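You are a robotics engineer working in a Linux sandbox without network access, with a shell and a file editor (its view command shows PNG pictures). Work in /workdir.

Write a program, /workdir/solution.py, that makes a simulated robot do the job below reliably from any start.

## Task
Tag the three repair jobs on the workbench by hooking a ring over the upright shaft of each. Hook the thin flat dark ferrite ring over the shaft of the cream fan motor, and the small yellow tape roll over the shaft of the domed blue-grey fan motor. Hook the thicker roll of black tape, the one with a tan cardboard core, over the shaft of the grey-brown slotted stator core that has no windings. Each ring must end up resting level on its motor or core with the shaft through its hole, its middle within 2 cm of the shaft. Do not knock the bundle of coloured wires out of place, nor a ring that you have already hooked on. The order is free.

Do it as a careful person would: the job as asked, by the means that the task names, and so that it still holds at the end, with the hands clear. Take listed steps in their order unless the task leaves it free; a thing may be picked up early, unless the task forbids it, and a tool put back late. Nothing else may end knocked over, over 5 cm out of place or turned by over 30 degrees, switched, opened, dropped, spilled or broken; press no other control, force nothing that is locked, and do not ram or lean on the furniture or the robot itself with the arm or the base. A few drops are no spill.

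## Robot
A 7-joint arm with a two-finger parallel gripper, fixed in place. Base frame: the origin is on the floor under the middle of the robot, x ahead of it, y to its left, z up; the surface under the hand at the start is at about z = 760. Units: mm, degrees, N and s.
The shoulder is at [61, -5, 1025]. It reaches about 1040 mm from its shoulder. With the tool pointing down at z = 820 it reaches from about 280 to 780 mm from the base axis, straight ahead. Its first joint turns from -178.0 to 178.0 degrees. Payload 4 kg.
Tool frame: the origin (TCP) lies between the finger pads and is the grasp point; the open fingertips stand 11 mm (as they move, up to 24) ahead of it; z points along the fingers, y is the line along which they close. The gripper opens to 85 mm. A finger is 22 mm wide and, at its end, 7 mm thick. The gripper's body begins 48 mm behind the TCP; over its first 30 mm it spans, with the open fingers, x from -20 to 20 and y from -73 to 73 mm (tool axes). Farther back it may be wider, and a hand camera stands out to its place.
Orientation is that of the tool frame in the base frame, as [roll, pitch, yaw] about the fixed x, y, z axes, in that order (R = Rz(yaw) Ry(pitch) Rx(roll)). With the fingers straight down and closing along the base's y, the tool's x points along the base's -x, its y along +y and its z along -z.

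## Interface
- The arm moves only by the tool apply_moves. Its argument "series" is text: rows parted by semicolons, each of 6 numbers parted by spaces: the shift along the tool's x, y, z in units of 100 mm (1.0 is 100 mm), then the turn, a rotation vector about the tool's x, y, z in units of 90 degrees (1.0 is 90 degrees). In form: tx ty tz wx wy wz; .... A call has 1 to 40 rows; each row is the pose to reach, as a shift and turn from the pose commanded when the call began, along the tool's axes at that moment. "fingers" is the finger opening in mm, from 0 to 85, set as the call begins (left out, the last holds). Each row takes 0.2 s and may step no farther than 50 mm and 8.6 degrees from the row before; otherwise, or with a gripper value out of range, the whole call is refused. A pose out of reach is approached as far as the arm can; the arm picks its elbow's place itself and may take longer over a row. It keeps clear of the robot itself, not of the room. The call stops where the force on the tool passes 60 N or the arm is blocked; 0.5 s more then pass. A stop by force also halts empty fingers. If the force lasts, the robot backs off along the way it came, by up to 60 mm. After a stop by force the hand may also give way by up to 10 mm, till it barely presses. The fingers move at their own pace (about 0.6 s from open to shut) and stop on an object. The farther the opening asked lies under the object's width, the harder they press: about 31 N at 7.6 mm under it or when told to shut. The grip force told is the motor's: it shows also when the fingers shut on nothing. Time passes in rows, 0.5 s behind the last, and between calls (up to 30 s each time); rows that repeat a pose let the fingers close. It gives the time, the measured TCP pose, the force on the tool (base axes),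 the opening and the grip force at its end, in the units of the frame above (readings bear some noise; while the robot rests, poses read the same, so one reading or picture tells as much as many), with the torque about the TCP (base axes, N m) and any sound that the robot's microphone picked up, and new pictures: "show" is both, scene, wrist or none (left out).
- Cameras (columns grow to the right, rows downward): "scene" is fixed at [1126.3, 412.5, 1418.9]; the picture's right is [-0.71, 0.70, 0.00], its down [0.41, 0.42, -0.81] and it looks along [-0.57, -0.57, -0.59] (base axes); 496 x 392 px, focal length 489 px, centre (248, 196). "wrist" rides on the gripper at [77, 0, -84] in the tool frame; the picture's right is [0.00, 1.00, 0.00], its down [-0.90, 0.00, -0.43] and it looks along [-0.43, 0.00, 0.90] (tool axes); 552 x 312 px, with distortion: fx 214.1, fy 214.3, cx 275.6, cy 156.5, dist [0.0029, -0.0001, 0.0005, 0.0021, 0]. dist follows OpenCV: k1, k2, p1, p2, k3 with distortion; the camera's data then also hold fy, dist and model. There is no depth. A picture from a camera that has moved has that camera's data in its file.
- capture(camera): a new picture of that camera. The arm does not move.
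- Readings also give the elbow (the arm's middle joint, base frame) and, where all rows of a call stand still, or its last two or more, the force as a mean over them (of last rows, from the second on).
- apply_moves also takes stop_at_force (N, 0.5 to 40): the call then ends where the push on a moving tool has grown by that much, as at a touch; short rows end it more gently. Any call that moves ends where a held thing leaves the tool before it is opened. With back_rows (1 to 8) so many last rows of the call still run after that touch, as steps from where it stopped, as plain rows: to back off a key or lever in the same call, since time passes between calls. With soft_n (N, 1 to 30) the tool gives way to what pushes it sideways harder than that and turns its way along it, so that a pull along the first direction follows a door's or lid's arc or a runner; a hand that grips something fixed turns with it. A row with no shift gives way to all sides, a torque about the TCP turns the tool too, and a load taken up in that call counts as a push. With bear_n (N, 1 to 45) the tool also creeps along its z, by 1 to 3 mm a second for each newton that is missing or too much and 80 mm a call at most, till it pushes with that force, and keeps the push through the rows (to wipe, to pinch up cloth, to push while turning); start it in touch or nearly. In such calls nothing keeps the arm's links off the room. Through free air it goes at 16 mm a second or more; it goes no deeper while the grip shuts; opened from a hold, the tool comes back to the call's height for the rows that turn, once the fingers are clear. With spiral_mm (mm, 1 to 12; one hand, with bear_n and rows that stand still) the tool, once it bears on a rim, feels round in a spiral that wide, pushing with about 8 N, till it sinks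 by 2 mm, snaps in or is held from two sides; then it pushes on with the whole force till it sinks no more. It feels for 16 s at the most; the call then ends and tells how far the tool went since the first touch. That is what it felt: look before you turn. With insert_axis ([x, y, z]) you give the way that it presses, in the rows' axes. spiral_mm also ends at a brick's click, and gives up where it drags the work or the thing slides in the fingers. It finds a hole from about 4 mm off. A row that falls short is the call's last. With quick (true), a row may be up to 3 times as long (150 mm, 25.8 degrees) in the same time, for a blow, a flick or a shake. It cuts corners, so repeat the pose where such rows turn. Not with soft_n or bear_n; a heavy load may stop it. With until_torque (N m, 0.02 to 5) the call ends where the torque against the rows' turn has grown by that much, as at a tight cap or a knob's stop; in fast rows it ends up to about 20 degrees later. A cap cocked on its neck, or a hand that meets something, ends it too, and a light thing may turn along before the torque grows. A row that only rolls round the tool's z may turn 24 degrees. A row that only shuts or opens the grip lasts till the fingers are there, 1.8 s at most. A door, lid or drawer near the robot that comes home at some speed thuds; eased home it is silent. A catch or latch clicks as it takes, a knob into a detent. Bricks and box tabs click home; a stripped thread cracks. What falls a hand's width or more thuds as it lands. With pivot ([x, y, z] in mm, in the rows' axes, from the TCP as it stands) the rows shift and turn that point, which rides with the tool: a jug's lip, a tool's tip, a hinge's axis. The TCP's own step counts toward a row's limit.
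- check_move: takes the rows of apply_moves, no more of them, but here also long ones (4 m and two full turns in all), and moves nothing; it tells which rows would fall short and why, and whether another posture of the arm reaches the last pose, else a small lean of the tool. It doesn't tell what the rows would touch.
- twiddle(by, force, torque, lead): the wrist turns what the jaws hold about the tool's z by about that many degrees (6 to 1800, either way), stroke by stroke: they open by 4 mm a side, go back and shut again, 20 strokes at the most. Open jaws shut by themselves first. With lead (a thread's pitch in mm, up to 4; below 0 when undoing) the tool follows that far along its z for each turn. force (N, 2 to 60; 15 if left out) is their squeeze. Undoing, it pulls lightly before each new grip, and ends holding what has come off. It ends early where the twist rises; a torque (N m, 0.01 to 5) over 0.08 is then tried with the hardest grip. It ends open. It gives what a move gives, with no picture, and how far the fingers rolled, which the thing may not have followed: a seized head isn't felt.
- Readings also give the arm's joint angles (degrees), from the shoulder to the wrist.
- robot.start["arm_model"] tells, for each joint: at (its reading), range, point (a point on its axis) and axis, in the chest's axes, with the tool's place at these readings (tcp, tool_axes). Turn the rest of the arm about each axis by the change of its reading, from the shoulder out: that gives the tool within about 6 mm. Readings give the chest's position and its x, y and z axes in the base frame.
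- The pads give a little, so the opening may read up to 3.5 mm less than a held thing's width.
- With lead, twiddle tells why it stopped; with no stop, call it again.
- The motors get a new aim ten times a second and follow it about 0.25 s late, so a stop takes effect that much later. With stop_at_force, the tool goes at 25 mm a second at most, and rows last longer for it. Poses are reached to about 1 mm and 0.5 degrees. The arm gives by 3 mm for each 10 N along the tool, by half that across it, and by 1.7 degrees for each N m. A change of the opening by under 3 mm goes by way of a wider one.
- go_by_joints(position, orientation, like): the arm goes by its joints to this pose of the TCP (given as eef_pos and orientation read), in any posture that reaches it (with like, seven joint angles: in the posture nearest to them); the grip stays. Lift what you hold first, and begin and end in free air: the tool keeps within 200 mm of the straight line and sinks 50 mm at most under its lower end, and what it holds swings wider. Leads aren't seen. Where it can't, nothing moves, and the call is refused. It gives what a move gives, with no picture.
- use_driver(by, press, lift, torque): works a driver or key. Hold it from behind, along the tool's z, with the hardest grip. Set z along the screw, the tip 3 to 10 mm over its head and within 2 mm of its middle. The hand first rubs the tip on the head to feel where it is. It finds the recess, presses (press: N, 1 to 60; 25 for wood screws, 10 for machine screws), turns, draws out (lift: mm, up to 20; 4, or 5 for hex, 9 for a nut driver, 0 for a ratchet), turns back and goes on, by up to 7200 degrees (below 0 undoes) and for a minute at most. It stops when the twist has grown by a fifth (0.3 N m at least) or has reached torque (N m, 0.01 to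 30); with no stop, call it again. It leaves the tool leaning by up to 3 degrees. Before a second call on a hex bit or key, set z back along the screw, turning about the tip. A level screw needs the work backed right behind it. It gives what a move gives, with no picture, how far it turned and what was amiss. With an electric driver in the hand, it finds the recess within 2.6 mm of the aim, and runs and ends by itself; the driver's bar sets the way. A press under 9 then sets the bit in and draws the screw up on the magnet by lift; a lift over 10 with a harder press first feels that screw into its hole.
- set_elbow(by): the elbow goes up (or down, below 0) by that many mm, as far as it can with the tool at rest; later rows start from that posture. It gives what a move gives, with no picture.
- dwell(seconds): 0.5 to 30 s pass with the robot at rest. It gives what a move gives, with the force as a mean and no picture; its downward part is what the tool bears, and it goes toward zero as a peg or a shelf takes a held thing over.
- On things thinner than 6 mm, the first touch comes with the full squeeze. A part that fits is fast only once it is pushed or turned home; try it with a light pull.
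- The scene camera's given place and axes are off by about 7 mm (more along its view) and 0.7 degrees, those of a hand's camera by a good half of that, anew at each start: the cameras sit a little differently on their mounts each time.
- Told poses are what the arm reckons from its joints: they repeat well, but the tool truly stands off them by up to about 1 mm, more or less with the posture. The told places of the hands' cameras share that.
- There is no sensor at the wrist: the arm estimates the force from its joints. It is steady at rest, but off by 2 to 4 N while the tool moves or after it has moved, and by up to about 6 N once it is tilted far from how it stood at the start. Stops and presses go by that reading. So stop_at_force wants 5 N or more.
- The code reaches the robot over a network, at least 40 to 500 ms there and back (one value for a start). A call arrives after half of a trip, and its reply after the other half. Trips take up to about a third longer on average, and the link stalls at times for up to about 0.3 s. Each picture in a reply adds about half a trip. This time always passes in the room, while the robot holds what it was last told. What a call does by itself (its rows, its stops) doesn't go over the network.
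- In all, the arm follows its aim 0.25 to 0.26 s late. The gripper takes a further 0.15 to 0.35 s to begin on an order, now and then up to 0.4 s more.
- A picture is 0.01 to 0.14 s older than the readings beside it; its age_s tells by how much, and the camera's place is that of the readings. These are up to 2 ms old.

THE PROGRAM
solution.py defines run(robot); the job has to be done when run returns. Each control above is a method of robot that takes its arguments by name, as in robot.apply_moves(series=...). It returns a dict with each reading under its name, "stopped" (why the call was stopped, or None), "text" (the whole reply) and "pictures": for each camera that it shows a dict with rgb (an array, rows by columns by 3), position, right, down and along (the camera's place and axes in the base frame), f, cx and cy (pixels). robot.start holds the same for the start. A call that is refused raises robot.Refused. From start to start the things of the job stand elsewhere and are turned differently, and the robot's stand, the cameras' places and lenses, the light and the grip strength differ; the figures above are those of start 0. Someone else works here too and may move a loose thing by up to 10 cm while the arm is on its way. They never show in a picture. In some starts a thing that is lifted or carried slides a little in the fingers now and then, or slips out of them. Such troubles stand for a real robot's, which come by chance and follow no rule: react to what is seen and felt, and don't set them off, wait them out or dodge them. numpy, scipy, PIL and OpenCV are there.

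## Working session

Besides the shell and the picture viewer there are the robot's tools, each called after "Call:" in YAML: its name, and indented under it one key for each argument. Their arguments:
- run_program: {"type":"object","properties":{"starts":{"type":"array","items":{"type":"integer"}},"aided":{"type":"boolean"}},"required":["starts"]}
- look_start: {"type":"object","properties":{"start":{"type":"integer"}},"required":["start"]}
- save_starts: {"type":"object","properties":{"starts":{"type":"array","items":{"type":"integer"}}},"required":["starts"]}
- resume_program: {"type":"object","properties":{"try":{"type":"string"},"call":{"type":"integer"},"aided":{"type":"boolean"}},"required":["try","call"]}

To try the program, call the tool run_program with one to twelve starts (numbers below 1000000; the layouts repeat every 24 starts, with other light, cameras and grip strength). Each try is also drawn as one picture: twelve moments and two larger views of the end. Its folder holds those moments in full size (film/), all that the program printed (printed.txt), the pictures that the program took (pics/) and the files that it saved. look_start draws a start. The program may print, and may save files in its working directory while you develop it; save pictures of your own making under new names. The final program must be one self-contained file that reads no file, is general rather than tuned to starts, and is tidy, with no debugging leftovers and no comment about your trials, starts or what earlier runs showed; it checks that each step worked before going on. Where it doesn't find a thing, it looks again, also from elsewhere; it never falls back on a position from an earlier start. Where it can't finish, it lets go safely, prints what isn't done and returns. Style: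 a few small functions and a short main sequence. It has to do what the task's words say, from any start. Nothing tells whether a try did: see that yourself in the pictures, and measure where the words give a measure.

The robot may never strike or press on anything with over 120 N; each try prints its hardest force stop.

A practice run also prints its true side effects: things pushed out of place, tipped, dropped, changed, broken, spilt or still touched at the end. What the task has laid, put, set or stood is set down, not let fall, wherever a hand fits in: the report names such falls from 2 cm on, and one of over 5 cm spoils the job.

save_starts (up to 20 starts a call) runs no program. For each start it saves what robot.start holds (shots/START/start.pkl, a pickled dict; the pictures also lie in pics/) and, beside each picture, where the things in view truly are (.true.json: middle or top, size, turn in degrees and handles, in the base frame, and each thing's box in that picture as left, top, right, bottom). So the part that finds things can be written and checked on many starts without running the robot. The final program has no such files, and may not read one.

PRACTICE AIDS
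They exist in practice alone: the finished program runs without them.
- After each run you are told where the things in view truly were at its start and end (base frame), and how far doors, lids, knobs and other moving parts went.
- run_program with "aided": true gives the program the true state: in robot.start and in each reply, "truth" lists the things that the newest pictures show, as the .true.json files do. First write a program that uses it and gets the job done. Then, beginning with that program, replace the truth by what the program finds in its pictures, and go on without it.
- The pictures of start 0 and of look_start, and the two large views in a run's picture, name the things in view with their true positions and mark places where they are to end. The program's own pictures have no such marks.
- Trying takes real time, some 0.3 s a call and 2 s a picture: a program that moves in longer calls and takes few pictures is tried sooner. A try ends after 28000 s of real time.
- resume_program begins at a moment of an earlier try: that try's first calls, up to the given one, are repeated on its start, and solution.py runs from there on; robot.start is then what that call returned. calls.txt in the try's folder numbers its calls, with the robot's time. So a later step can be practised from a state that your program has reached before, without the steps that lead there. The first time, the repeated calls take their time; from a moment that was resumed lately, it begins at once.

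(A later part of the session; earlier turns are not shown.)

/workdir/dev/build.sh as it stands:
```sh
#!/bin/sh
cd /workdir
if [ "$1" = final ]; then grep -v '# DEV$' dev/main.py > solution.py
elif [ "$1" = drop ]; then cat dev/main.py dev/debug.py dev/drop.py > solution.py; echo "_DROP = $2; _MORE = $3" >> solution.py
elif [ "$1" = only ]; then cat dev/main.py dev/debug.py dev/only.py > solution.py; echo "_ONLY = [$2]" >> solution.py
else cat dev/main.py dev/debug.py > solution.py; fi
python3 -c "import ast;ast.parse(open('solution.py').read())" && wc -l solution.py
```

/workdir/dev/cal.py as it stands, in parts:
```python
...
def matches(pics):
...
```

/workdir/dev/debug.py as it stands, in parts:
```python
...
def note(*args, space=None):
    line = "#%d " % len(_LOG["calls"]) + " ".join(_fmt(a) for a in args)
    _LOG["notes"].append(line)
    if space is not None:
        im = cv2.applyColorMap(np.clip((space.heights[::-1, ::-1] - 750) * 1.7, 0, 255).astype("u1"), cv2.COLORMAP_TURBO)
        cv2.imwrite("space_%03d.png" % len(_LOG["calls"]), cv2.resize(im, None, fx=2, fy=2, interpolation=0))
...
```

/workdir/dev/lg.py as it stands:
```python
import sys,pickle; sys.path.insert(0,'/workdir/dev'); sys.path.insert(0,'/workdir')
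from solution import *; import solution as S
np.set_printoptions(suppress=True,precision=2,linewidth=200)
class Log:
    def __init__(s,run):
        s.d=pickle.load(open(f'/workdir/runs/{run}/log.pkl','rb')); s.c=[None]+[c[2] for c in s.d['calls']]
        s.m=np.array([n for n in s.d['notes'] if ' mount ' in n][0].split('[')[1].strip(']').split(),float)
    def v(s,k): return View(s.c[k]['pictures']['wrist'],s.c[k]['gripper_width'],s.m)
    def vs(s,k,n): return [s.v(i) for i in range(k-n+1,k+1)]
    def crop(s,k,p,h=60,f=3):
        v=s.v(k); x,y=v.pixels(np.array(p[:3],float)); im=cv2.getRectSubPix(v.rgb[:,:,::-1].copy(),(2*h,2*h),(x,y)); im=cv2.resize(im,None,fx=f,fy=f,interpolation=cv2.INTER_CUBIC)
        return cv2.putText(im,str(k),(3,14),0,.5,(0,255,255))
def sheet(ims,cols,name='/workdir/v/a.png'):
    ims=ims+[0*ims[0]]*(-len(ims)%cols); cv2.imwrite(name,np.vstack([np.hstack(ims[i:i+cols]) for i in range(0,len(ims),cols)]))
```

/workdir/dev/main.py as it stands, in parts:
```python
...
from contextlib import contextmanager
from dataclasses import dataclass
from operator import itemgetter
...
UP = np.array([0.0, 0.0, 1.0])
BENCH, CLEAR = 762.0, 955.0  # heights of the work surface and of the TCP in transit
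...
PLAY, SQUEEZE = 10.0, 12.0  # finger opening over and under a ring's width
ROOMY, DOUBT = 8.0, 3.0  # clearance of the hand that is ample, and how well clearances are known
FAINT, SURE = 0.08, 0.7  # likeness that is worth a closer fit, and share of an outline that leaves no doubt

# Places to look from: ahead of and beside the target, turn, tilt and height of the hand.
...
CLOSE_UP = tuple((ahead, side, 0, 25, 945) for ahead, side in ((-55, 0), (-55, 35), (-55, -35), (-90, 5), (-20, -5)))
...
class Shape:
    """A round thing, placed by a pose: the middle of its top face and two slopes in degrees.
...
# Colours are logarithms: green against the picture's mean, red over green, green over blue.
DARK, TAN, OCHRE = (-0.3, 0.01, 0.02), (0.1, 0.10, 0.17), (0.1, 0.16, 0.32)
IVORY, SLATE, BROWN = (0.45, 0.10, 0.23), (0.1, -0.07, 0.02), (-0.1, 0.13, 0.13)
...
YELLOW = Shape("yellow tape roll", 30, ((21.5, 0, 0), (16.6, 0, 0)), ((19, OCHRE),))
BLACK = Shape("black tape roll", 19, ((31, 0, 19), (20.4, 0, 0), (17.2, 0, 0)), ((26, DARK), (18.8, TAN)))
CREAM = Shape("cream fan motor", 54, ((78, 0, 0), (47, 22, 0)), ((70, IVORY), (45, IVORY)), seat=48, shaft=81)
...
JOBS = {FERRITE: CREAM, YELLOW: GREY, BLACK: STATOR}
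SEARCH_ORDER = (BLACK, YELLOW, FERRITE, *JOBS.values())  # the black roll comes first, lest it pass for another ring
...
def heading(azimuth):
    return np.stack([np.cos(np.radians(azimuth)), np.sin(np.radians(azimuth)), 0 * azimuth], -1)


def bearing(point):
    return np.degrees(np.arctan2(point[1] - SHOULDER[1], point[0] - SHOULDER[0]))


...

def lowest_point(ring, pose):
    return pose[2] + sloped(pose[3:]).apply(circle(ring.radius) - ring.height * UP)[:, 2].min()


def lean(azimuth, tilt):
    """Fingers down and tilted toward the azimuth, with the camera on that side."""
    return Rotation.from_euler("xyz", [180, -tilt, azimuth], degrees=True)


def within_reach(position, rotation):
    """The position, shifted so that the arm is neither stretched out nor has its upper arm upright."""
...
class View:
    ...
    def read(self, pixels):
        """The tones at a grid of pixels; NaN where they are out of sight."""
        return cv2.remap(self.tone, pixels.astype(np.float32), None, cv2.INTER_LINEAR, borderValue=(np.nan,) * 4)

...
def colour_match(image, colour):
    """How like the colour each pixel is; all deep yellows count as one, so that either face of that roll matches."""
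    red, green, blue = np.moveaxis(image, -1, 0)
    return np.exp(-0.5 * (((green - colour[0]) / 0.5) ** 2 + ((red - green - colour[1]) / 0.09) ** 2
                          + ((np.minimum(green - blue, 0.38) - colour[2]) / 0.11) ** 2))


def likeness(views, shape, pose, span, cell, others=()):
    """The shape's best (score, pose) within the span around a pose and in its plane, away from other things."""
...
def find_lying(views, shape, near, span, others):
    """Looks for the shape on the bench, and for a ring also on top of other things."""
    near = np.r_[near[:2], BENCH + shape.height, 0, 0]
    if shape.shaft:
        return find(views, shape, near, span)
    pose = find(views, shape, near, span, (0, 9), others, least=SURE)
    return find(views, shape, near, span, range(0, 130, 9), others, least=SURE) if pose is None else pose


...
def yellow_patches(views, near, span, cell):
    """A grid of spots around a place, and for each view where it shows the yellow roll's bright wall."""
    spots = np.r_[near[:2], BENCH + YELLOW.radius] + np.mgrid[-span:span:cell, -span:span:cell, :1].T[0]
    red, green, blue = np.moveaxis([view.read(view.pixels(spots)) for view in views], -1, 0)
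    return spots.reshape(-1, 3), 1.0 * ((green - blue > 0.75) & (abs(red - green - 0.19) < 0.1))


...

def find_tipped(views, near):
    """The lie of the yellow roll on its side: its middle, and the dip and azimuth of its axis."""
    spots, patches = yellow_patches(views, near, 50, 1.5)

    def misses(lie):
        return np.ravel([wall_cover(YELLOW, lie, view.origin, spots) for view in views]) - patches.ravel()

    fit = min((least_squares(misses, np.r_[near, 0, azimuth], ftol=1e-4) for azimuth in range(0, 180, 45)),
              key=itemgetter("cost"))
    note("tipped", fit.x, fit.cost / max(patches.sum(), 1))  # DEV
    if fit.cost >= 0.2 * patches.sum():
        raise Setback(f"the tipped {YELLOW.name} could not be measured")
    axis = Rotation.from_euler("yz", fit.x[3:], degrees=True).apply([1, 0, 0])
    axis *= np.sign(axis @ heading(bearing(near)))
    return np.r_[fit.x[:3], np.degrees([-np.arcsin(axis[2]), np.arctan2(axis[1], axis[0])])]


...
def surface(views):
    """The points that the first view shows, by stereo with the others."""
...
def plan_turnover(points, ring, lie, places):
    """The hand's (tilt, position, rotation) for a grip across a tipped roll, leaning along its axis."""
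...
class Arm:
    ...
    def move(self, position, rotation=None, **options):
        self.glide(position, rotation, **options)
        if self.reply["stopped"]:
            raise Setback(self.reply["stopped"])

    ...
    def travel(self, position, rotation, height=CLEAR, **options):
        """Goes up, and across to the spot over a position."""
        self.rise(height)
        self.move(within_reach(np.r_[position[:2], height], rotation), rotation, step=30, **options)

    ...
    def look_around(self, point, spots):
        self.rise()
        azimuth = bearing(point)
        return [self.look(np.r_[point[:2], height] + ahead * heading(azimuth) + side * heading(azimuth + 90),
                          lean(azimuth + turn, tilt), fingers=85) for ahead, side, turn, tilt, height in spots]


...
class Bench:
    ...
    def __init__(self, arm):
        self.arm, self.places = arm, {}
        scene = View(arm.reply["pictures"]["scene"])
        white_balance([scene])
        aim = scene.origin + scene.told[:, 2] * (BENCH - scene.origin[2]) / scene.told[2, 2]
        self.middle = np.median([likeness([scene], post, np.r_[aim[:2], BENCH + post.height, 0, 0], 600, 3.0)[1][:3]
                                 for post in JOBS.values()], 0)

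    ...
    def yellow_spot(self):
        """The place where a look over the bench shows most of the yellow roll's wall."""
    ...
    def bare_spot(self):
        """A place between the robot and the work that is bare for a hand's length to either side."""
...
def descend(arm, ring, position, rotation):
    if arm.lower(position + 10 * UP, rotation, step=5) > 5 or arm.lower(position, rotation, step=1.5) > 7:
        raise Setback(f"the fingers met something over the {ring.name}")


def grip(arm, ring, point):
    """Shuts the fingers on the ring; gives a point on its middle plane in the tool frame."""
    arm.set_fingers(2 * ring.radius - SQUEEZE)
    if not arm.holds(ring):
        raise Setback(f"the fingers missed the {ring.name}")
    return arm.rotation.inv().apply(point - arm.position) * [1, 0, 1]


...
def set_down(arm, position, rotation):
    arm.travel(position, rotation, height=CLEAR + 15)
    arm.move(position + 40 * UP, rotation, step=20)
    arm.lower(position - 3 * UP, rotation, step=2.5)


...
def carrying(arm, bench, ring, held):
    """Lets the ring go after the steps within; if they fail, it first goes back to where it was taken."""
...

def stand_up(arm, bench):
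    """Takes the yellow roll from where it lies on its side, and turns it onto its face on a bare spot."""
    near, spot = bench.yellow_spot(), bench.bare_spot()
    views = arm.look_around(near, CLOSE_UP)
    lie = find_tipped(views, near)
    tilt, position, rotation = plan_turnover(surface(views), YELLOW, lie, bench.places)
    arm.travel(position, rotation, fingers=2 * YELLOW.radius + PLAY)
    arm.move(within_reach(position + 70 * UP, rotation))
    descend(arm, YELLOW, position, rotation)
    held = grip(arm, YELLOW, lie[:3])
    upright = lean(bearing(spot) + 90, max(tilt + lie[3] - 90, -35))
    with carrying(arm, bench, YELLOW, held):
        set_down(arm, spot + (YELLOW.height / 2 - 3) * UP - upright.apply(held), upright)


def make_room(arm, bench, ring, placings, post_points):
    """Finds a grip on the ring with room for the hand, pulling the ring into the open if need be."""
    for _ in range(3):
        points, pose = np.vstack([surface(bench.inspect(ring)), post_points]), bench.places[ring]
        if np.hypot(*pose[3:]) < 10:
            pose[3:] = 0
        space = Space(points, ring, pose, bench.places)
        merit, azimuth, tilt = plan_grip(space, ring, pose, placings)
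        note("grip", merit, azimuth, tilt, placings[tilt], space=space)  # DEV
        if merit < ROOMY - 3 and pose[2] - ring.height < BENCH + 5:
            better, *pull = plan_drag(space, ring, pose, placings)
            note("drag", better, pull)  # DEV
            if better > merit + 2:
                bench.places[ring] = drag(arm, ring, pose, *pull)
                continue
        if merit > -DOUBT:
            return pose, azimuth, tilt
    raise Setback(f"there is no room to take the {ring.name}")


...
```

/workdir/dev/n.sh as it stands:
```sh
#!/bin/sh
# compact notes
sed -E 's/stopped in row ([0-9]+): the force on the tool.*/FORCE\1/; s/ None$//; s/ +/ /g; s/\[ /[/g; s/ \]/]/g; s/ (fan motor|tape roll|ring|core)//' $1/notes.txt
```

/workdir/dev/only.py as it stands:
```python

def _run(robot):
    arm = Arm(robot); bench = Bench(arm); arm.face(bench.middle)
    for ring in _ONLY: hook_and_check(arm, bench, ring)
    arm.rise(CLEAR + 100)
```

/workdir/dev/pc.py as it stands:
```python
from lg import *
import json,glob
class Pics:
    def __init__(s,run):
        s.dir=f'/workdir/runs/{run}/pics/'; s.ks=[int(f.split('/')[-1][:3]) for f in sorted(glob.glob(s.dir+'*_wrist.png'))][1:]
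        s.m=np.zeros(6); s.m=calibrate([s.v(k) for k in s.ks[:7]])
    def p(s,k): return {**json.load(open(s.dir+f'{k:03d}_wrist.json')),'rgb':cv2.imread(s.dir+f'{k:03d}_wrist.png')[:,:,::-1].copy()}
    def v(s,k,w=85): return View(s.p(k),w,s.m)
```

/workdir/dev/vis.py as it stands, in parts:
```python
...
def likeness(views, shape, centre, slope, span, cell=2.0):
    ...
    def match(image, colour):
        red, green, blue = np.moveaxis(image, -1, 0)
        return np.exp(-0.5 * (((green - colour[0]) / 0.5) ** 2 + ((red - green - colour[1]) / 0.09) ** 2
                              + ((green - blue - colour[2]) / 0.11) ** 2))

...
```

View /workdir/v/a.png

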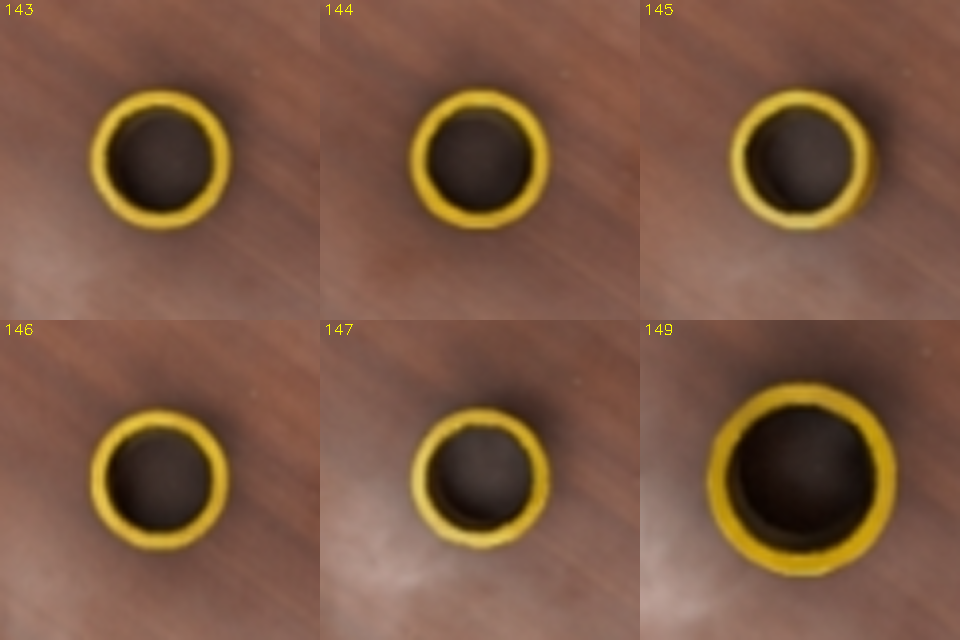

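```bash
cd /workdir && cp dev/main.py dev/main_v18a.py && python3 - <<'EOF'
p='dev/main.py'; s=open(p).read()
def rep(a,b):
    global s
    assert s.count(a)==1,(s.count(a),a); s=s.replace(a,b)
rep('''    """How like the colour each pixel is; all deep yellows count as one, so that either face of that roll matches."""\n''','')
rep('(np.minimum(green - blue, 0.38) - colour[2])','(green - blue - colour[2])')
rep('from dataclasses import dataclass','from dataclasses import dataclass, replace')
rep('''FAINT, SURE = 0.08, 0.7  # likeness that is worth a closer fit, and share of an outline that leaves no doubt
''','''FAINT, PLAIN = 0.08, 0.3  # likeness that is worth a closer fit, and one that needs none
SURE = 0.7  # share of an outline that leaves no doubt
''')
rep('''DARK, TAN, OCHRE = (-0.3, 0.01, 0.02), (0.1, 0.10, 0.17), (0.1, 0.16, 0.32)''',
    '''DARK, TAN, OCHRE, LEMON = (-0.3, 0.01, 0.02), (0.1, 0.10, 0.17), (0.1, 0.16, 0.32), (0.3, 0.19, 0.85)''')
rep('''BLACK = Shape("black tape roll"''','''UPTURNED = replace(YELLOW, bands=((19, LEMON),))
BLACK = Shape("black tape roll"''')
rep('''def find_tipped(views, near):
    """The lie of the yellow roll on its side: its middle, and the dip and azimuth of its axis."""''',
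'''def find_tipped(views, near, toward):
    """The lie of the yellow roll on its side: its middle, and its axis's dip and azimuth, roughly toward one."""''')
rep('axis *= np.sign(axis @ heading(bearing(near)))','axis *= np.sign(axis @ heading(toward))')
rep('''        self.middle = np.median([likeness([scene], post, np.r_[aim[:2], BENCH + post.height, 0, 0], 600, 3.0)[1][:3]
                                 for post in JOBS.values()], 0)''','''        self.middle = np.median([likeness([scene], shape, on_bench(shape, aim), 600, 3.0)[1][:3]
                                 for shape in SEARCH_ORDER], 0)''')
rep('''def lowest_point(ring, pose):''','''def on_bench(shape, spot):
    return np.r_[spot[:2], BENCH + shape.height, 0, 0]


def lowest_point(ring, pose):''')
rep('''    near = np.r_[near[:2], BENCH + shape.height, 0, 0]\n''','''    near = on_bench(shape, near)\n''')
a=s.index('def stand_up(arm, bench):'); b=s.index('def make_room(')
s=s[:a]+'''def quarter_turn(arm, bench, lie, points, spot):
    """Takes the yellow roll and sets it on a bare spot, so that what faced along its lie faces down."""
    tilt, position, rotation = plan_turnover(points, YELLOW, lie, bench.places)
    arm.travel(position, rotation, fingers=2 * YELLOW.radius + PLAY)
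    arm.move(within_reach(position + 70 * UP, rotation))
    descend(arm, YELLOW, position, rotation)
    held = grip(arm, YELLOW, lie[:3])
    turned = lean(bearing(spot) + 90, max(tilt + lie[3] - 90, -35))
    with carrying(arm, bench, YELLOW, held):
        set_down(arm, spot + (YELLOW.height / 2 - 3) * UP - turned.apply(held), turned)


def stand_up(arm, bench):
    """Turns the fallen yellow roll, a quarter at a time, until it stands right way up."""
    near, spot = bench.yellow_spot(), bench.bare_spot()
    toward = bearing(near)
    for _ in range(4):
        views = arm.look_around(near, CLOSE_UP)
        (upright, _), (upturned, pose) = (likeness(views, face, on_bench(face, near), 50, 2.0)
                                          for face in (YELLOW, UPTURNED))
        note("faces", upright, upturned, pose)  # DEV
        if upright > PLAIN:
            return
        lie = np.r_[pose[:3] - YELLOW.height / 2 * UP, 0, toward] if upturned > PLAIN else find_tipped(views, near, toward)
        quarter_turn(arm, bench, lie, surface(views), spot)
        near, toward = spot + YELLOW.radius * UP, bearing(spot) + 90


'''+s[b:]
open(p,'w').write(s)
EOF
sh dev/build.sh only YELLOW; sed -n 36,46p runs/027_start5/calls.txt | cut -c1-160
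```

```text
941 solution.py
36 98.1 s apply_moves
37 101.1 s apply_moves
38 102.9 s apply_moves
39 104.5 s apply_moves
40 105.9 s apply_moves
41 107.5 s apply_moves
42 109.0 s apply_moves
43 110.6 s apply_moves
```

Call:
resume_program:
  try: "027_start5"
  call: 43

```text
start 5: the program ran to its end; ended at 564 s after 170 calls; force stops 0; side effects: none; picture: runs/030_start5/film.png
truly, at the start (base frame, mm): ferrite ring middle [755.0, 291.0, 767.0], turned 90.0 degrees; cream fan motor middle [778.0, 3.0, 809.0], turned 90.0 degrees; yellow tape roll middle [860.0, 236.0, 788.0], turned 90.0 degrees; grey fan motor middle [752.0, 169.0, 809.0], turned 90.0 degrees; insulating tape middle [600.0, 234.0, 773.0], turned 98.0 degrees; bare stator core middle [590.0, 350.0, 830.0], turned 90.0 degrees; lead wire bundle middle [798.0, 88.0, 816.0], turned 18.0 degrees; wooden stator holder middle [590.0, 350.0, 788.0], turned 90.0 degrees; grey motor cover middle [603.0, 5.0, 778.0], turned 90.0 degrees; grey motor shaft middle [760.0, 154.0, 870.0], turned to 0.1 degrees (shut 0.0, open 360.0); cardboard sheet middle [661.0, 73.0, 762.0], turned 90.0 degrees; blue screw tray middle [505.0, 535.0, 771.0], turned 90.0 degrees
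truly, at the end (base frame, mm): ferrite ring middle [755.0, 291.0, 767.0], turned 90.0 degrees; cream fan motor middle [778.0, 3.0, 809.0], turned 90.0 degrees; yellow tape roll middle [750.0, 172.0, 871.0], turned 77.0 degrees; grey fan motor middle [752.0, 169.0, 809.0], turned 90.0 degrees; insulating tape middle [600.0, 234.0, 773.0], turned 98.0 degrees; bare stator core middle [590.0, 350.0, 830.0], turned 90.0 degrees; lead wire bundle middle [798.0, 88.0, 816.0], turned 18.0 degrees; grey motor shaft middle [761.0, 154.0, 870.0], turned to 5.6 degrees (shut 0.0, open 360.0); cream motor shaft middle [778.0, 3.0, 868.0], turned to -0.0 degrees (shut 0.0, open 360.0); cardboard sheet middle [661.0, 73.0, 762.0], turned 90.0 degrees; grey motor cover middle [603.0, 5.0, 778.0], turned 90.0 degrees; insulating film offcut middle [830.0, 139.0, 760.0], turned 90.0 degrees; steel punch middle [856.0, 192.0, 765.0], turned 168.0 degrees; paper scrap middle [869.0, 165.0, 760.0], turned 40.0 degrees; grey oilstone middle [852.0, 222.0, 766.0], turned 175.0 degrees; paper press lever middle [944.0, 150.0, 813.0], turned to -0.0 degrees (shut 0.0, open 31.0)
truly, parts that move: grey motor shaft turns from 0 (shut) to 360 (open) degrees: 0.1 at the start, 0.1 to 5.8 on the way, 5.6 at the end; green long-nose pliers handle turns from 2 (shut) to -22 (open) degrees: -0 at the start, -0 to -0 on the way, -0 at the end; paper press lever turns from 0 (shut) to 31 (open) degrees: -0 at the start, -0 to -0 on the way, -0 at the end; cream motor shaft turns from 0 (shut) to 360 (open) degrees: -0 at the start, -0 to -0 on the way, -0 at the end; fan stand spindle turns from 0 (shut) to 360 (open) degrees: -0 at the start, -0 to -0 on the way, -0 at the end; test board switch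 turns from 0 (shut) to 44 (open) degrees: -0 at the start, -0 to -0 on the way, -0 at the end
Setback: the yellow tape roll is nowhere to be seen
Setback: the fingers missed the yellow tape roll
```

```bash
cd /workdir && sh dev/n.sh runs/030_start5 | grep -v 'find yellow 0\.[01]' | cut -c1-170
```

```text
#9 mount [-0.57 2.99 -4.33 -0.15 0.26 0.01]
#9 cast [0.01 -0.01 -0.]
#9 find black 0.7 0.99 [598.9 232.11 781.66 -0.02 -0.11]
#9 find ferrite 0.6 0.95 [753.63 288.33 769.52 -0.07 0.05]
#9 find cream 0.25 0.75 [776.79 1.27 815.63 -0.02 -0.]
#9 find blue-grey 0.49 0.78 [750.92 167.01 814.65 -0. -0.]
#9 find stator 0.44 0.88 [588.63 348.53 846.57 -0. -0.]
#14 find blue-grey 0.55 0.83 [750.49 167.56 814.92 -0.01 0.]
#14 beside 1308. [-5.75 19.59]
#14 placings [[10. 0.79 -41.08 10.] [15. 3.07 -56.08 15.] [20. 4.09 -61.08 20.] [25. 5.07 -61.08 25.] [30. 6.12 -61.08 30.] [35. 7.08 -66.08 35.] [40. 6.95 -66.08 40.]]
#44 find blue-grey 0.55 0.83 [750.84 167.45 814.76 -0.01 0.01]
#53 votes 5.68 [846.2 246.31 783.5]
#58 bare [458.93 160.49 762.] 16189. 649.
#63 bare [379.98 287.25 762.] 15474. 0.
#68 faces 0.04 0.04 [844.2 238.31 792. 0. 0.]
#68 tipped [841.93 239.69 791.7 -2.58 32.95] 0.03
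#68 turnover 6.12 25.58 [834.96 243.38 810.63]
#69 at [834.5 243.5 955.7] [158.3 -24. 42.2] F [1.8 0.4 -1.5] w 53.2 0.1
#71 at [835. 242.5 819.7] [157.8 -24. 42.8] F [-0.2 0.3 -0.7] w 53.2 0.1
#72 at [835. 243.6 811.] [158.4 -23.5 42.1] F [-0.1 0.5 -0.7] w 53.2 0.
#73 at [835. 243.6 811.] [158.3 -23.5 42.1] F [0. 0.3 -0.6] w 42.8 35.7
#77 at [369. 301. 792.5] [179.9 35. 132.] F [0.8 0.9 -0.5] w 42.8 35.9 FORCE17
#78 at [369.3 299.5 792.5] [179.9 35. 132.] F [1.4 0.9 -0.6] w 53.6 0.1
#84 faces 0.09 0.48 [377.98 289.25 792. 0. 0.]
#84 turnover 10.26 58. [389.57 276.34 793.31]
#85 at [389. 276.6 954.8] [-179.6 -57.9 131.2] F [-2.2 -0.7 0.] w 53.2 0.1
#87 at [389.8 276.7 803.9] [-179.7 -57.7 131.7] F [-2.2 -0.4 -0.6] w 53.2 0.
#88 at [389.5 276.5 792.8] [179.4 -58.3 132.4] F [-1.5 -0.7 -0.6] w 53.2 0.1
#89 at [389.5 276.5 792.9] [179.5 -58.3 132.4] F [-1.4 -0.5 -0.3] w 42.8 36.1
#93 at [368.4 298.8 801.] [-179.9 31.8 132.1] F [-0.7 0.1 1.] w 42.8 35.3 FORCE14
#94 at [368.5 298.8 801.] [-179.9 31.8 132.1] F [-0.5 0. 0.5] w 53.6 0.
#100 faces 0.04 0.05 [385.98 285.25 792. 0. 0.]
#100 tipped [378.45 281.42 776.06 1.45 132.03] 0.12
#100 turnover 10.26 56.55 [389.7 268.94 792.7]
#101 at [389.1 269.2 954.6] [180. -56.7 132.1] F [-1.6 -0.8 0.] w 53.2 0.1
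#103 at [389.6 268.6 802.9] [-179.8 -56.5 131.9] F [-0.9 -1.1 0.2] w 53.2 0.1
#104 at [390.1 268.9 792.6] [-179.8 -56.5 131.9] F [-0.6 -1. 0.9] w 53.2 0.
#105 at [390.1 268.9 792.7] [-179.8 -56.5 131.9] F [-0.6 -0.9 0.9] w 42.4 36.1
#109 at [368.8 298.9 795.3] [-179.8 32.5 132.2] F [-0.5 0.5 0.9] w 42.4 35.9 FORCE17
#110 at [368.9 298.9 795.4] [-179.8 32. 132.3] F [-0.3 0.2 0.4] w 53.6 0.
#116 faces 0.72 0. [371.98 287.25 792. 0. 0.]
#123 find blue-grey 0.55 0.83 [750.46 167.67 814.75 -0.02 0.01]
#123 beside 1249. [-7.36 20.3]
#123 placings [[10. 2.23 -46.07 10.] [15. 4.44 -56.07 15.] [20. 6.1 -61.07 20.] [25. 7.08 -61.07 25.] [30. 7.33 -61.07 30.] [35. 7.25 -66.07 35.] [40. 7.11 -66.07 40.]]
#128 find yellow 0.68 1. [375.37 289.12 789.3 -0.03 0.]
#128 grip 8.85 42.51 30. [7.33 -61.07 30.]
#129 at [370.8 285.6 955.5] [-179.8 -29.7 42.5] F [-1.3 0. -0.8] w 53.2 0.
#130 find yellow 0.62 0.95 [375.48 289.34 789.2 0.01 -0.05]
#132 at [372. 285.8 809.8] [179.6 -30.2 42.8] F [-0.3 0.5 0.2] w 53.2 0.1
#133 at [372.3 286.1 800.2] [-179.8 -29.7 42.5] F [-1.4 1.7 -1.] w 53.2 0.1
#135 at [371.1 285.3 802.1] [-179.8 -29.7 42.5] F [-1. 0.8 -1.6] w 31.2 0.1
#142 find blue-grey 0.55 0.84 [750.53 167.64 814.85 -0.03 0.02]
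#142 beside 1149. [-8.77 20.43]
#142 placings [[10. 2.34 -46.08 10.] [15. 5.25 -56.08 15.] [20. 6.4 -61.08 20.] [25. 7.44 -61.08 25.] [30. 7.41 -61.08 30.] [35. 7.33 -66.08 35.] [40. 7.2 -66.08 40.]]
#147 find yellow 0.64 0.99 [464.33 258. 790.54 -0.03 0.41]
#152 find yellow 0.74 0.99 [464.55 257.88 789.16 -0.04 0.43]
#152 grip 9.1 32.52 25. [7.44 -61.08 25.]
#153 at [461.7 256.6 955.5] [179.9 -24.9 32.5] F [-0.8 0.3 -0.5] w 53.2 0.1
#154 find yellow 0.57 0.94 [464.83 258.38 789.81 -0.06 0.43]
#156 at [462.7 257.3 809.] [179.9 -24.9 32.6] F [-0.8 0.5 -0.6] w 53.2 0.1
#157 at [462.4 257.4 800.1] [-179.9 -25.4 32.5] F [-0.9 0.3 -1.5] w 53.2 0.1
#159 at [461.9 256.4 803.] [-179.9 -25.4 32.4] F [-1.3 0.5 -0.5] w 42.8 36.3
#162 find yellow 0.21 0.91 [748.88 170.5 938.5 -0.23 -0.07]
#162 sight 0.77 [750.77 167.91 813.36 -0.03 0.02]
#164 at [747.5 175.9 902.6] [180. -25.1 -61.2] F [-0.6 1.4 1.9] w 42.8 35.6 FORCE24
#164 left 5.05 [0. 0. 0.]
#165 at [747.8 174.4 902.4] [180. -25.1 -61.2] F [0.5 0.4 1.3] w 53.6 0.
#168 find blue-grey 0.51 0.82 [750.65 167.59 814.78 -0.04 0.02]
#168 find yellow 0.61 0.98 [748.7 171.59 885.68 -2.1 -0.24]
#169 cpu 109. 611.98 76.78
```

View /workdir/runs/030_start5/film.png

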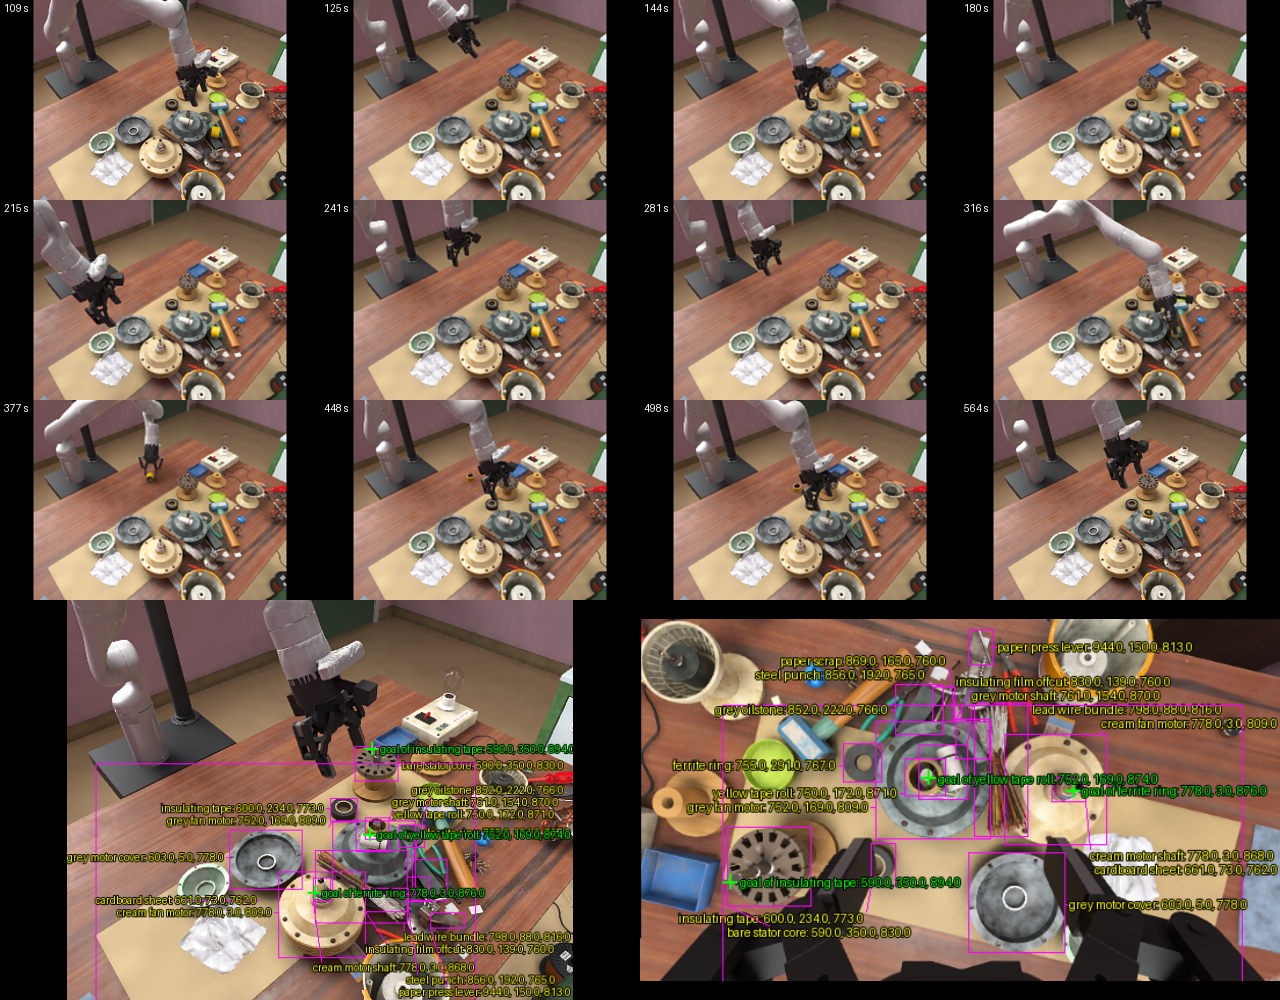

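Call:
resume_program:
  try: "027_start9"
  call: 43

```text
start 9: the program ran to its end; ended at 570 s after 170 calls; force stops 0; side effects: none; picture: runs/031_start9/film.png
truly, at the start (base frame, mm): ferrite ring middle [755.0, 291.0, 767.0], turned 90.0 degrees; cream fan motor middle [778.0, 3.0, 809.0], turned 90.0 degrees; yellow tape roll middle [860.0, 236.0, 788.0], turned 90.0 degrees; grey fan motor middle [752.0, 169.0, 809.0], turned 90.0 degrees; insulating tape middle [590.0, 238.0, 772.0], turned 66.0 degrees; bare stator core middle [590.0, 350.0, 830.0], turned 90.0 degrees; lead wire bundle middle [798.0, 88.0, 816.0], turned 18.0 degrees; green motor cover middle [575.0, -125.0, 778.0], turned 90.0 degrees; white polybag middle [679.0, -150.0, 771.0], its own corners [[738.0, -182.0, 763.0], [724.0, -85.0, 773.0], [611.0, -100.0, 773.0], [637.0, -220.0, 768.0]], 78% lying open; grey motor cover middle [603.0, 5.0, 778.0], turned 90.0 degrees; cotton rag middle [718.0, -468.0, 761.0], its own corners [[834.0, -565.0, 762.0], [809.0, -351.0, 761.0], [610.0, -372.0, 761.0], [635.0, -588.0, 761.0]], 100% lying open
truly, at the end (base frame, mm): ferrite ring middle [755.0, 291.0, 767.0], turned 90.0 degrees; cream fan motor middle [778.0, 3.0, 809.0], turned 90.0 degrees; yellow tape roll middle [750.0, 173.0, 871.0], turned -126.0 degrees; grey fan motor middle [752.0, 169.0, 809.0], turned 90.0 degrees; insulating tape middle [590.0, 238.0, 772.0], turned 66.0 degrees; bare stator core middle [590.0, 350.0, 830.0], turned 90.0 degrees; lead wire bundle middle [798.0, 88.0, 816.0], turned 18.0 degrees; grey motor shaft middle [760.0, 154.0, 870.0], turned to 0.9 degrees (shut 0.0, open 360.0); cream motor shaft middle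 [778.0, 3.0, 868.0], turned to -0.0 degrees (shut 0.0, open 360.0); cardboard sheet middle [661.0, 73.0, 762.0], turned 90.0 degrees; insulating film offcut middle [830.0, 139.0, 760.0], turned 90.0 degrees; grey motor cover middle [603.0, 5.0, 778.0], turned 90.0 degrees; steel punch middle [856.0, 192.0, 765.0], turned 168.0 degrees; paper scrap middle [869.0, 165.0, 760.0], turned 40.0 degrees; grey oilstone middle [852.0, 222.0, 766.0], turned 175.0 degrees; paper press lever middle [944.0, 150.0, 813.0], turned to -0.0 degrees (shut 0.0, open 31.0)
truly, parts that move: grey motor shaft turns from 0 (shut) to 360 (open) degrees: 0.1 at the start, 0.1 to 0.9 on the way, 0.9 at the end; cream motor shaft turns from 0 (shut) to 360 (open) degrees: -0 at the start, -0 to -0 on the way, -0 at the end; green long-nose pliers handle turns from 2 (shut) to -22 (open) degrees: -0 at the start, -0 to -0 on the way, -0 at the end; paper press lever turns from 0 (shut) to 31 (open) degrees: -0 at the start, -0 to -0 on the way, -0 at the end; test board switch turns from 0 (shut) to 44 (open) degrees: -0 at the start, -0 to -0 on the way, -0 at the end; red wire stripper handle turns from 10 (shut) to -14 (open) degrees: 0 at the start, 0 to 0 on the way, 0 at the end
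Setback: the yellow tape roll is nowhere to be seen
Setback: the fingers missed the yellow tape roll
```

Call:
resume_program:
  try: "027_start1"
  call: 42

```text
start 1: the program ran to its end; ended at 338 s after 80 calls; force stops 0; side effects: tape roll tipped; tape roll was dropped, not set down; picture: runs/032_start1/film.png
truly, at the start (base frame, mm): ferrite ring middle [755.0, -109.0, 767.0], turned 90.0 degrees; cream fan motor middle [778.0, -397.0, 809.0], turned 90.0 degrees; yellow tape roll middle [860.0, -164.0, 788.0], turned 90.0 degrees; grey fan motor middle [752.0, -231.0, 809.0], turned 90.0 degrees; insulating tape middle [548.0, -262.0, 772.0], turned 71.0 degrees; bare stator core middle [590.0, -50.0, 830.0], turned 90.0 degrees; lead wire bundle middle [798.0, -312.0, 816.0], turned 18.0 degrees; clear light bulb middle [520.0, 345.0, 871.0], turned 90.0 degrees; test board switch middle [521.0, 245.0, 816.0], turned to -0.0 degrees (shut 0.0, open 44.0); blue screw tray middle [505.0, 135.0, 771.0], turned 90.0 degrees; wooden stator holder middle [630.0, 135.0, 785.0], turned 90.0 degrees; wooden stator holder middle [590.0, -50.0, 788.0], turned 90.0 degrees
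truly, at the end (base frame, mm): ferrite ring middle [755.0, -109.0, 767.0], turned 90.0 degrees; cream fan motor middle [778.0, -397.0, 809.0], turned 90.0 degrees; yellow tape roll middle [872.0, -226.0, 786.0], turned -98.0 degrees; grey fan motor middle [752.0, -231.0, 809.0], turned 90.0 degrees; insulating tape middle [548.0, -262.0, 772.0], turned 71.0 degrees; bare stator core middle [590.0, -50.0, 830.0], turned 90.0 degrees; lead wire bundle middle [798.0, -312.0, 816.0], turned 18.0 degrees; grey motor shaft middle [760.0, -246.0, 870.0], turned to 0.2 degrees (shut 0.0, open 360.0); wooden stator holder middle [590.0, -50.0, 788.0], turned 90.0 degrees; cardboard sheet middle [661.0, -327.0, 762.0], turned 90.0 degrees; cream motor shaft middle [778.0, -397.0, 868.0], turned to -0.0 degrees (shut 0.0, open 360.0); grey motor cover middle [603.0, -395.0, 778.0], turned 90.0 degrees; club hammer middle [841.0, -78.0, 778.0], turned -34.0 degrees; grey oilstone middle [852.0, -178.0, 766.0], turned 175.0 degrees; green plastic lid middle [715.0, 30.0, 771.0], turned 90.0 degrees; green long-nose pliers middle [862.0, -145.0, 767.0], turned 169.0 degrees
truly, parts that move: test board switch turns from 0 (shut) to 44 (open) degrees: -0 at the start, -0 to -0 on the way, -0 at the end; grey motor shaft turns from 0 (shut) to 360 (open) degrees: 0.1 at the start, 0.1 to 0.2 on the way, 0.2 at the end; cream motor shaft turns from 0 (shut) to 360 (open) degrees: -0 at the start, -0 to -0 on the way, -0 at the end; green long-nose pliers handle turns from 2 (shut) to -22 (open) degrees: -0 at the start, -0 to -0 on the way, 0 at the end; fan stand spindle turns from 0 (shut) to 360 (open) degrees: -0 at the start, -0 to -0 on the way, -0 at the end; paper press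 lever turns from 0 (shut) to 31 (open) degrees: -0 at the start, -0 to -0 on the way, -0 at the end
Setback: the yellow tape roll is nowhere to be seen
Setback: the fingers met something over the yellow tape roll
```

```bash
cd /workdir && sh dev/n.sh runs/032_start1 | grep -v 'find yellow 0\.[01]' | cut -c1-170; echo; sh dev/n.sh runs/031_start9 | grep -E 'faces|tipped|turnover|bare|votes' | cut -c1-170; cat > dev/t74.py <<'EOF'
from pc import *
L=Log('032_start1')
ks=[k for k in range(len(L.c)) if L.c[k] and L.c[k].get('pictures')]
print(ks[-10:])
sheet([L.crop(k,[872,-226,786],70,3) for k in ks[-6:]],3)
EOF
cd dev; python3 t74.py
```

```text
#9 mount [3.2 -0.32 -1.63 0.02 -0.23 0.02]
#9 cast [0.01 -0.01 0.]
#9 find black 0.7 1. [549.44 -262.25 781.99 0.06 -0.3]
#9 find ferrite 0.58 0.94 [755.93 -110.12 770.93 -0.03 -0.]
#9 find cream 0.26 0.74 [779.13 -397.3 815.28 0. -0.]
#9 find blue-grey 0.49 0.84 [753.08 -231.39 815.83 -0. -0.]
#9 find stator 0.36 0.87 [591.16 -50.36 847.94 -0. -0.]
#14 find blue-grey 0.54 0.84 [753.02 -231.3 815.39 -0.01 -0.]
#14 beside 1343. [-6.4 20.02]
#14 placings [[10. 3.63 -53.23 10.] [15. 6.1 -63.23 15.] [20. 7.2 -63.23 20.] [25. 7.89 -63.23 25.] [30. 7.75 -63.23 30.] [35. 7.58 -63.23 35.] [40. 7.49 -68.23 40.]]
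#44 find blue-grey 0.54 0.82 [753.07 -231.15 815.38 -0.01 0.]
#53 votes 4.42 [887.4 -219.94 783.5]
#58 bare [457.09 -164.98 762.] 16856. 779.
#63 bare [489.57 -19.21 762.] 16080. 300.
#68 bare [376.72 -290.84 762.] 15815. 0.
#73 faces 0.03 0.05 [869.4 -225.94 792. 0. 0.]
#73 tipped [871.82 -225.29 782.48 -0.59 -6.7] 0.05
#73 turnover -1.41 28.59 [867.49 -217.85 801.39]
#74 at [867.8 -218.5 956.3] [157.5 -26.7 4.] F [-0.6 -0.2 2.4] w 53.2 0.1
#76 at [868. -217.7 813.6] [157.3 -26.8 4.] F [-2.1 1. 4.3] w 53.6 0.9
#77 at [867.8 -217.2 813.3] [157.3 -26.7 3.8] F [-1.3 1.1 3.3] w 53.6 0.2 FORCE6
#79 cpu 69. 273.1 48.33

#53 votes 4.23 [939.15 194.92 783.5]
#58 bare [467.62 136.9 762.] 17035. 789.
#63 bare [396.22 268.06 762.] 16271. 0.
#68 faces 0.07 0.05 [935.15 188.92 792. 0. 0.]
#68 tipped [935.43 204.14 778.21 -1.41 165.12] 0.06
#68 turnover 7.31 51.59 [921.92 210.4 795.88]
#84 faces 0.09 0.47 [394.22 270.06 792. 0. 0.]
#84 turnover 10.32 58. [405.04 256.49 793.31]
#100 faces 0.04 0.05 [404.22 270.06 792. 0. 0.]
#100 tipped [397.29 266.53 774.38 1.63 128.63] 0.15
#100 turnover 8.63 36.37 [402.03 259.41 794.12]
#116 faces 0.69 0. [390.22 274.06 792. 0. 0.]
[64, 65, 66, 67, 68, 69, 70, 71, 72, 73]
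```

View /workdir/v/a.png

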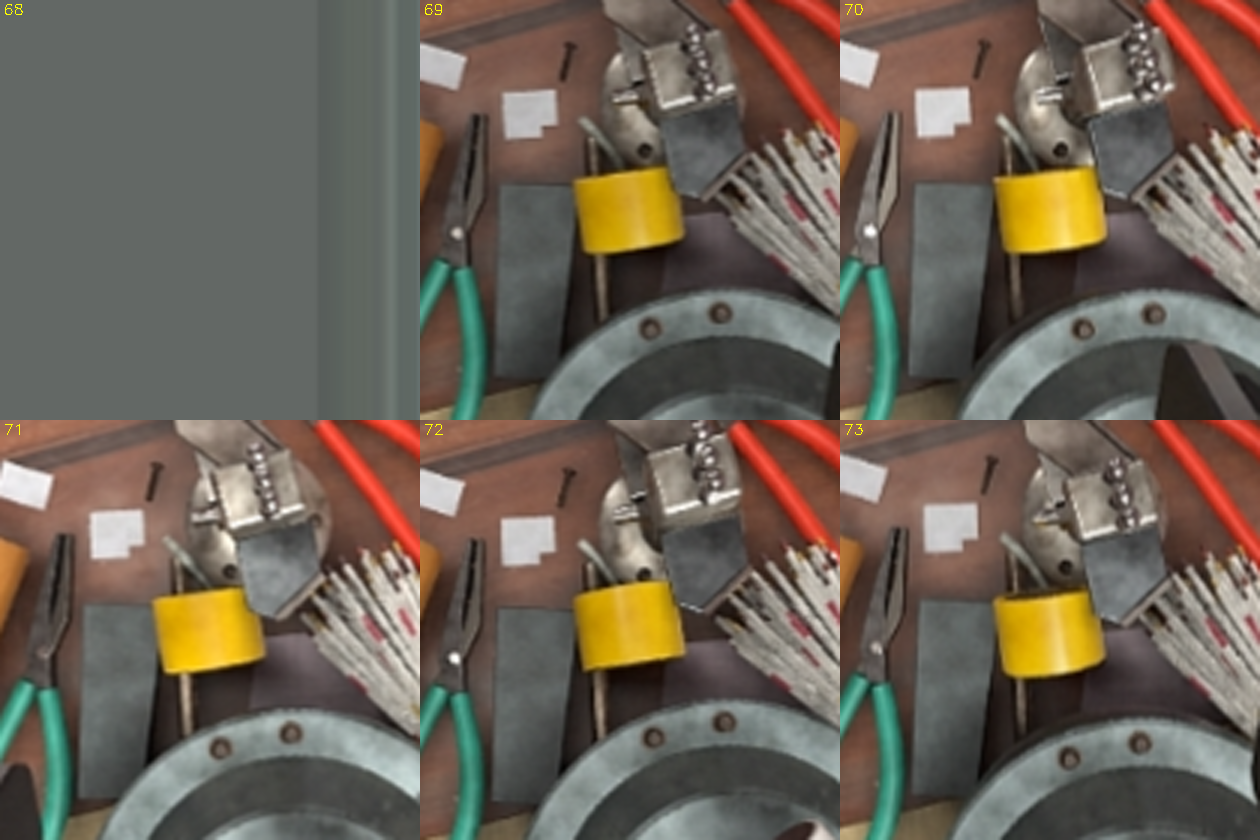

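```bash
cd /workdir && cat > dev/t75.py <<'EOF'
from pc import *
S.note=lambda *a,**k: print('    ',*[np.round(x,2) if not isinstance(x,str) else x for x in a])
ims=[]
for run,p in (('030_start5',[378.45,281.42,783]),('031_start9',[397.29,266.53,783])):
    L=Log(run); ims+=[L.crop(k,p,35,3) for k in range(96,101)]
    vs=L.vs(100,5)
    for v in vs: print(v.origin)
    spots,patches=yellow_patches(vs,np.array(p),50,1.5)
    ims+=[cv2.resize((255*q).astype('u1'),(210,210),interpolation=0)[::-1,::-1].T[...,None].repeat(3,2).copy() for q in patches]
sheet(ims,5)
EOF
cd dev; python3 t75.py
```

```text
[ 362.1   271.89 1058.16]
[ 338.02  298.37 1058.06]
[ 384.81  244.63 1058.24]
[ 359.22  276.88 1057.87]
[ 391.54  291.46 1058.57]
[ 379.2   260.23 1048.53]
[ 357.68  286.26 1049.56]
[ 400.28  230.69 1048.79]
[ 375.91  264.56 1049.66]
[ 408.98  277.36 1048.46]
```

View /workdir/v/a.png

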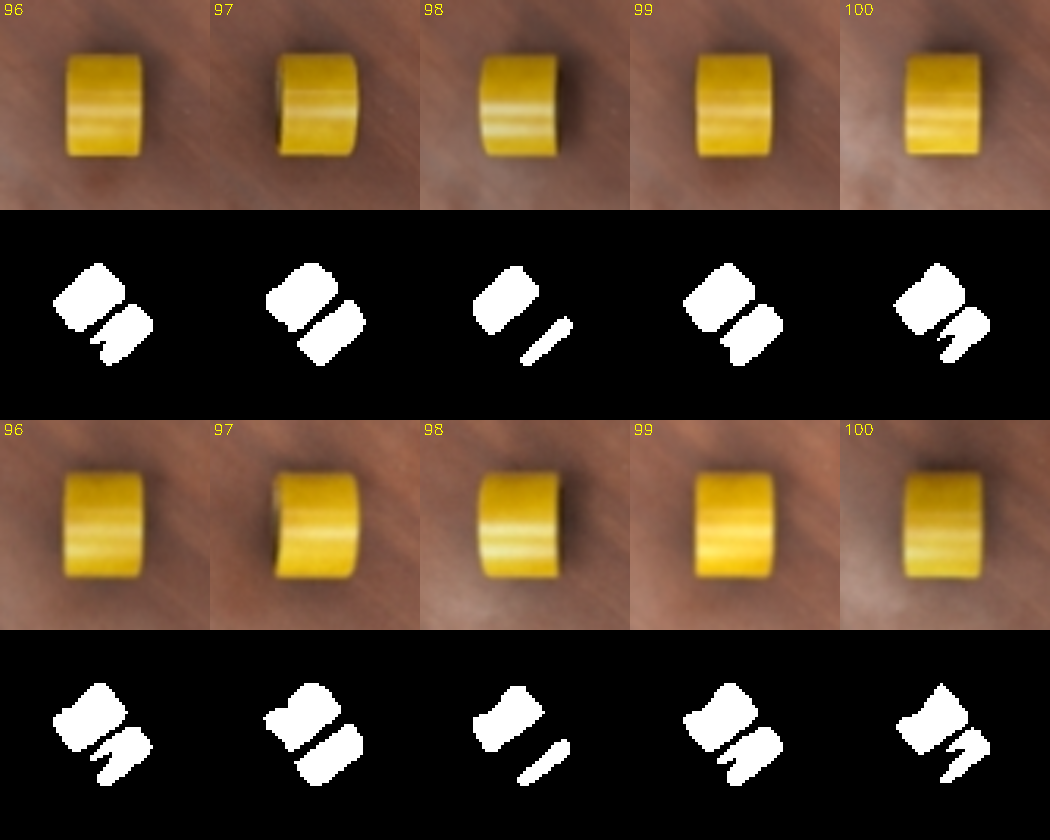

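```bash
cd /workdir && python3 - <<'EOF'
p='dev/main.py'; s=open(p).read()
def rep(a,b):
    global s
    assert s.count(a)==1,(s.count(a),a); s=s.replace(a,b)
rep('''    spots, patches = yellow_patches(views, near, 50, 1.5)
''','''    spots, patches = yellow_patches(views, near, 50, 1.5)
    patches = ndimage.grey_closing(patches, (1, 11, 11))  # glints leave gaps
''')
rep('''        lie = np.r_[pose[:3] - YELLOW.height / 2 * UP, 0, toward] if upturned > PLAIN else find_tipped(views, near, toward)
''','''        middle = pose[:3] - YELLOW.height / 2 * UP
        lie = np.r_[middle, 0, toward] if upturned > PLAIN else find_tipped(views, near, toward)
''')
open(p,'w').write(s)
EOF
sh dev/build.sh only YELLOW; cat > dev/t76.py <<'EOF'
from pc import *
S.note=lambda *a,**k: print('    ',*[np.round(x,2) if not isinstance(x,str) else x for x in a])
for run,k,p in (('030_start5',100,[379.98,287.25,783.5]),('031_start9',100,[396.22,268.06,783.5]),('030_start5',68,[846.2,246.31,783.5]),('031_start9',68,[939.15,194.92,783.5]),('032_start1',73,[887.4,-219.94,783.5]),('028_start5',124,[870.2,208.81,783.5])):
    L=Log(run); vs=L.vs(k,5); find_tipped(vs,np.array(p),bearing(p)+45)
EOF
cd dev; python3 t76.py
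```

```text
943 solution.py
     tipped [378.59 280.95 775.96   3.03 132.07] 0.05
     tipped [397.04 266.32 773.56   1.56 129.  ] 0.05
     tipped [841.83 239.63 792.08  -2.13  32.6 ] 0.03
     tipped [935.64 204.03 778.86  -0.25 165.21] 0.03
     tipped [ 871.99 -225.27  783.68    1.69  172.83] 0.04
     tipped [865.62 201.   791.    -2.27  33.16] 0.03
```

```bash
cd /workdir && sh dev/build.sh final && awk 'length>120' solution.py; grep -n 'note(\|DEV' solution.py; python3 -m pyflakes solution.py 2>&1 | head
```

```text
887 solution.py
python3.13: No module named pyflakes
```

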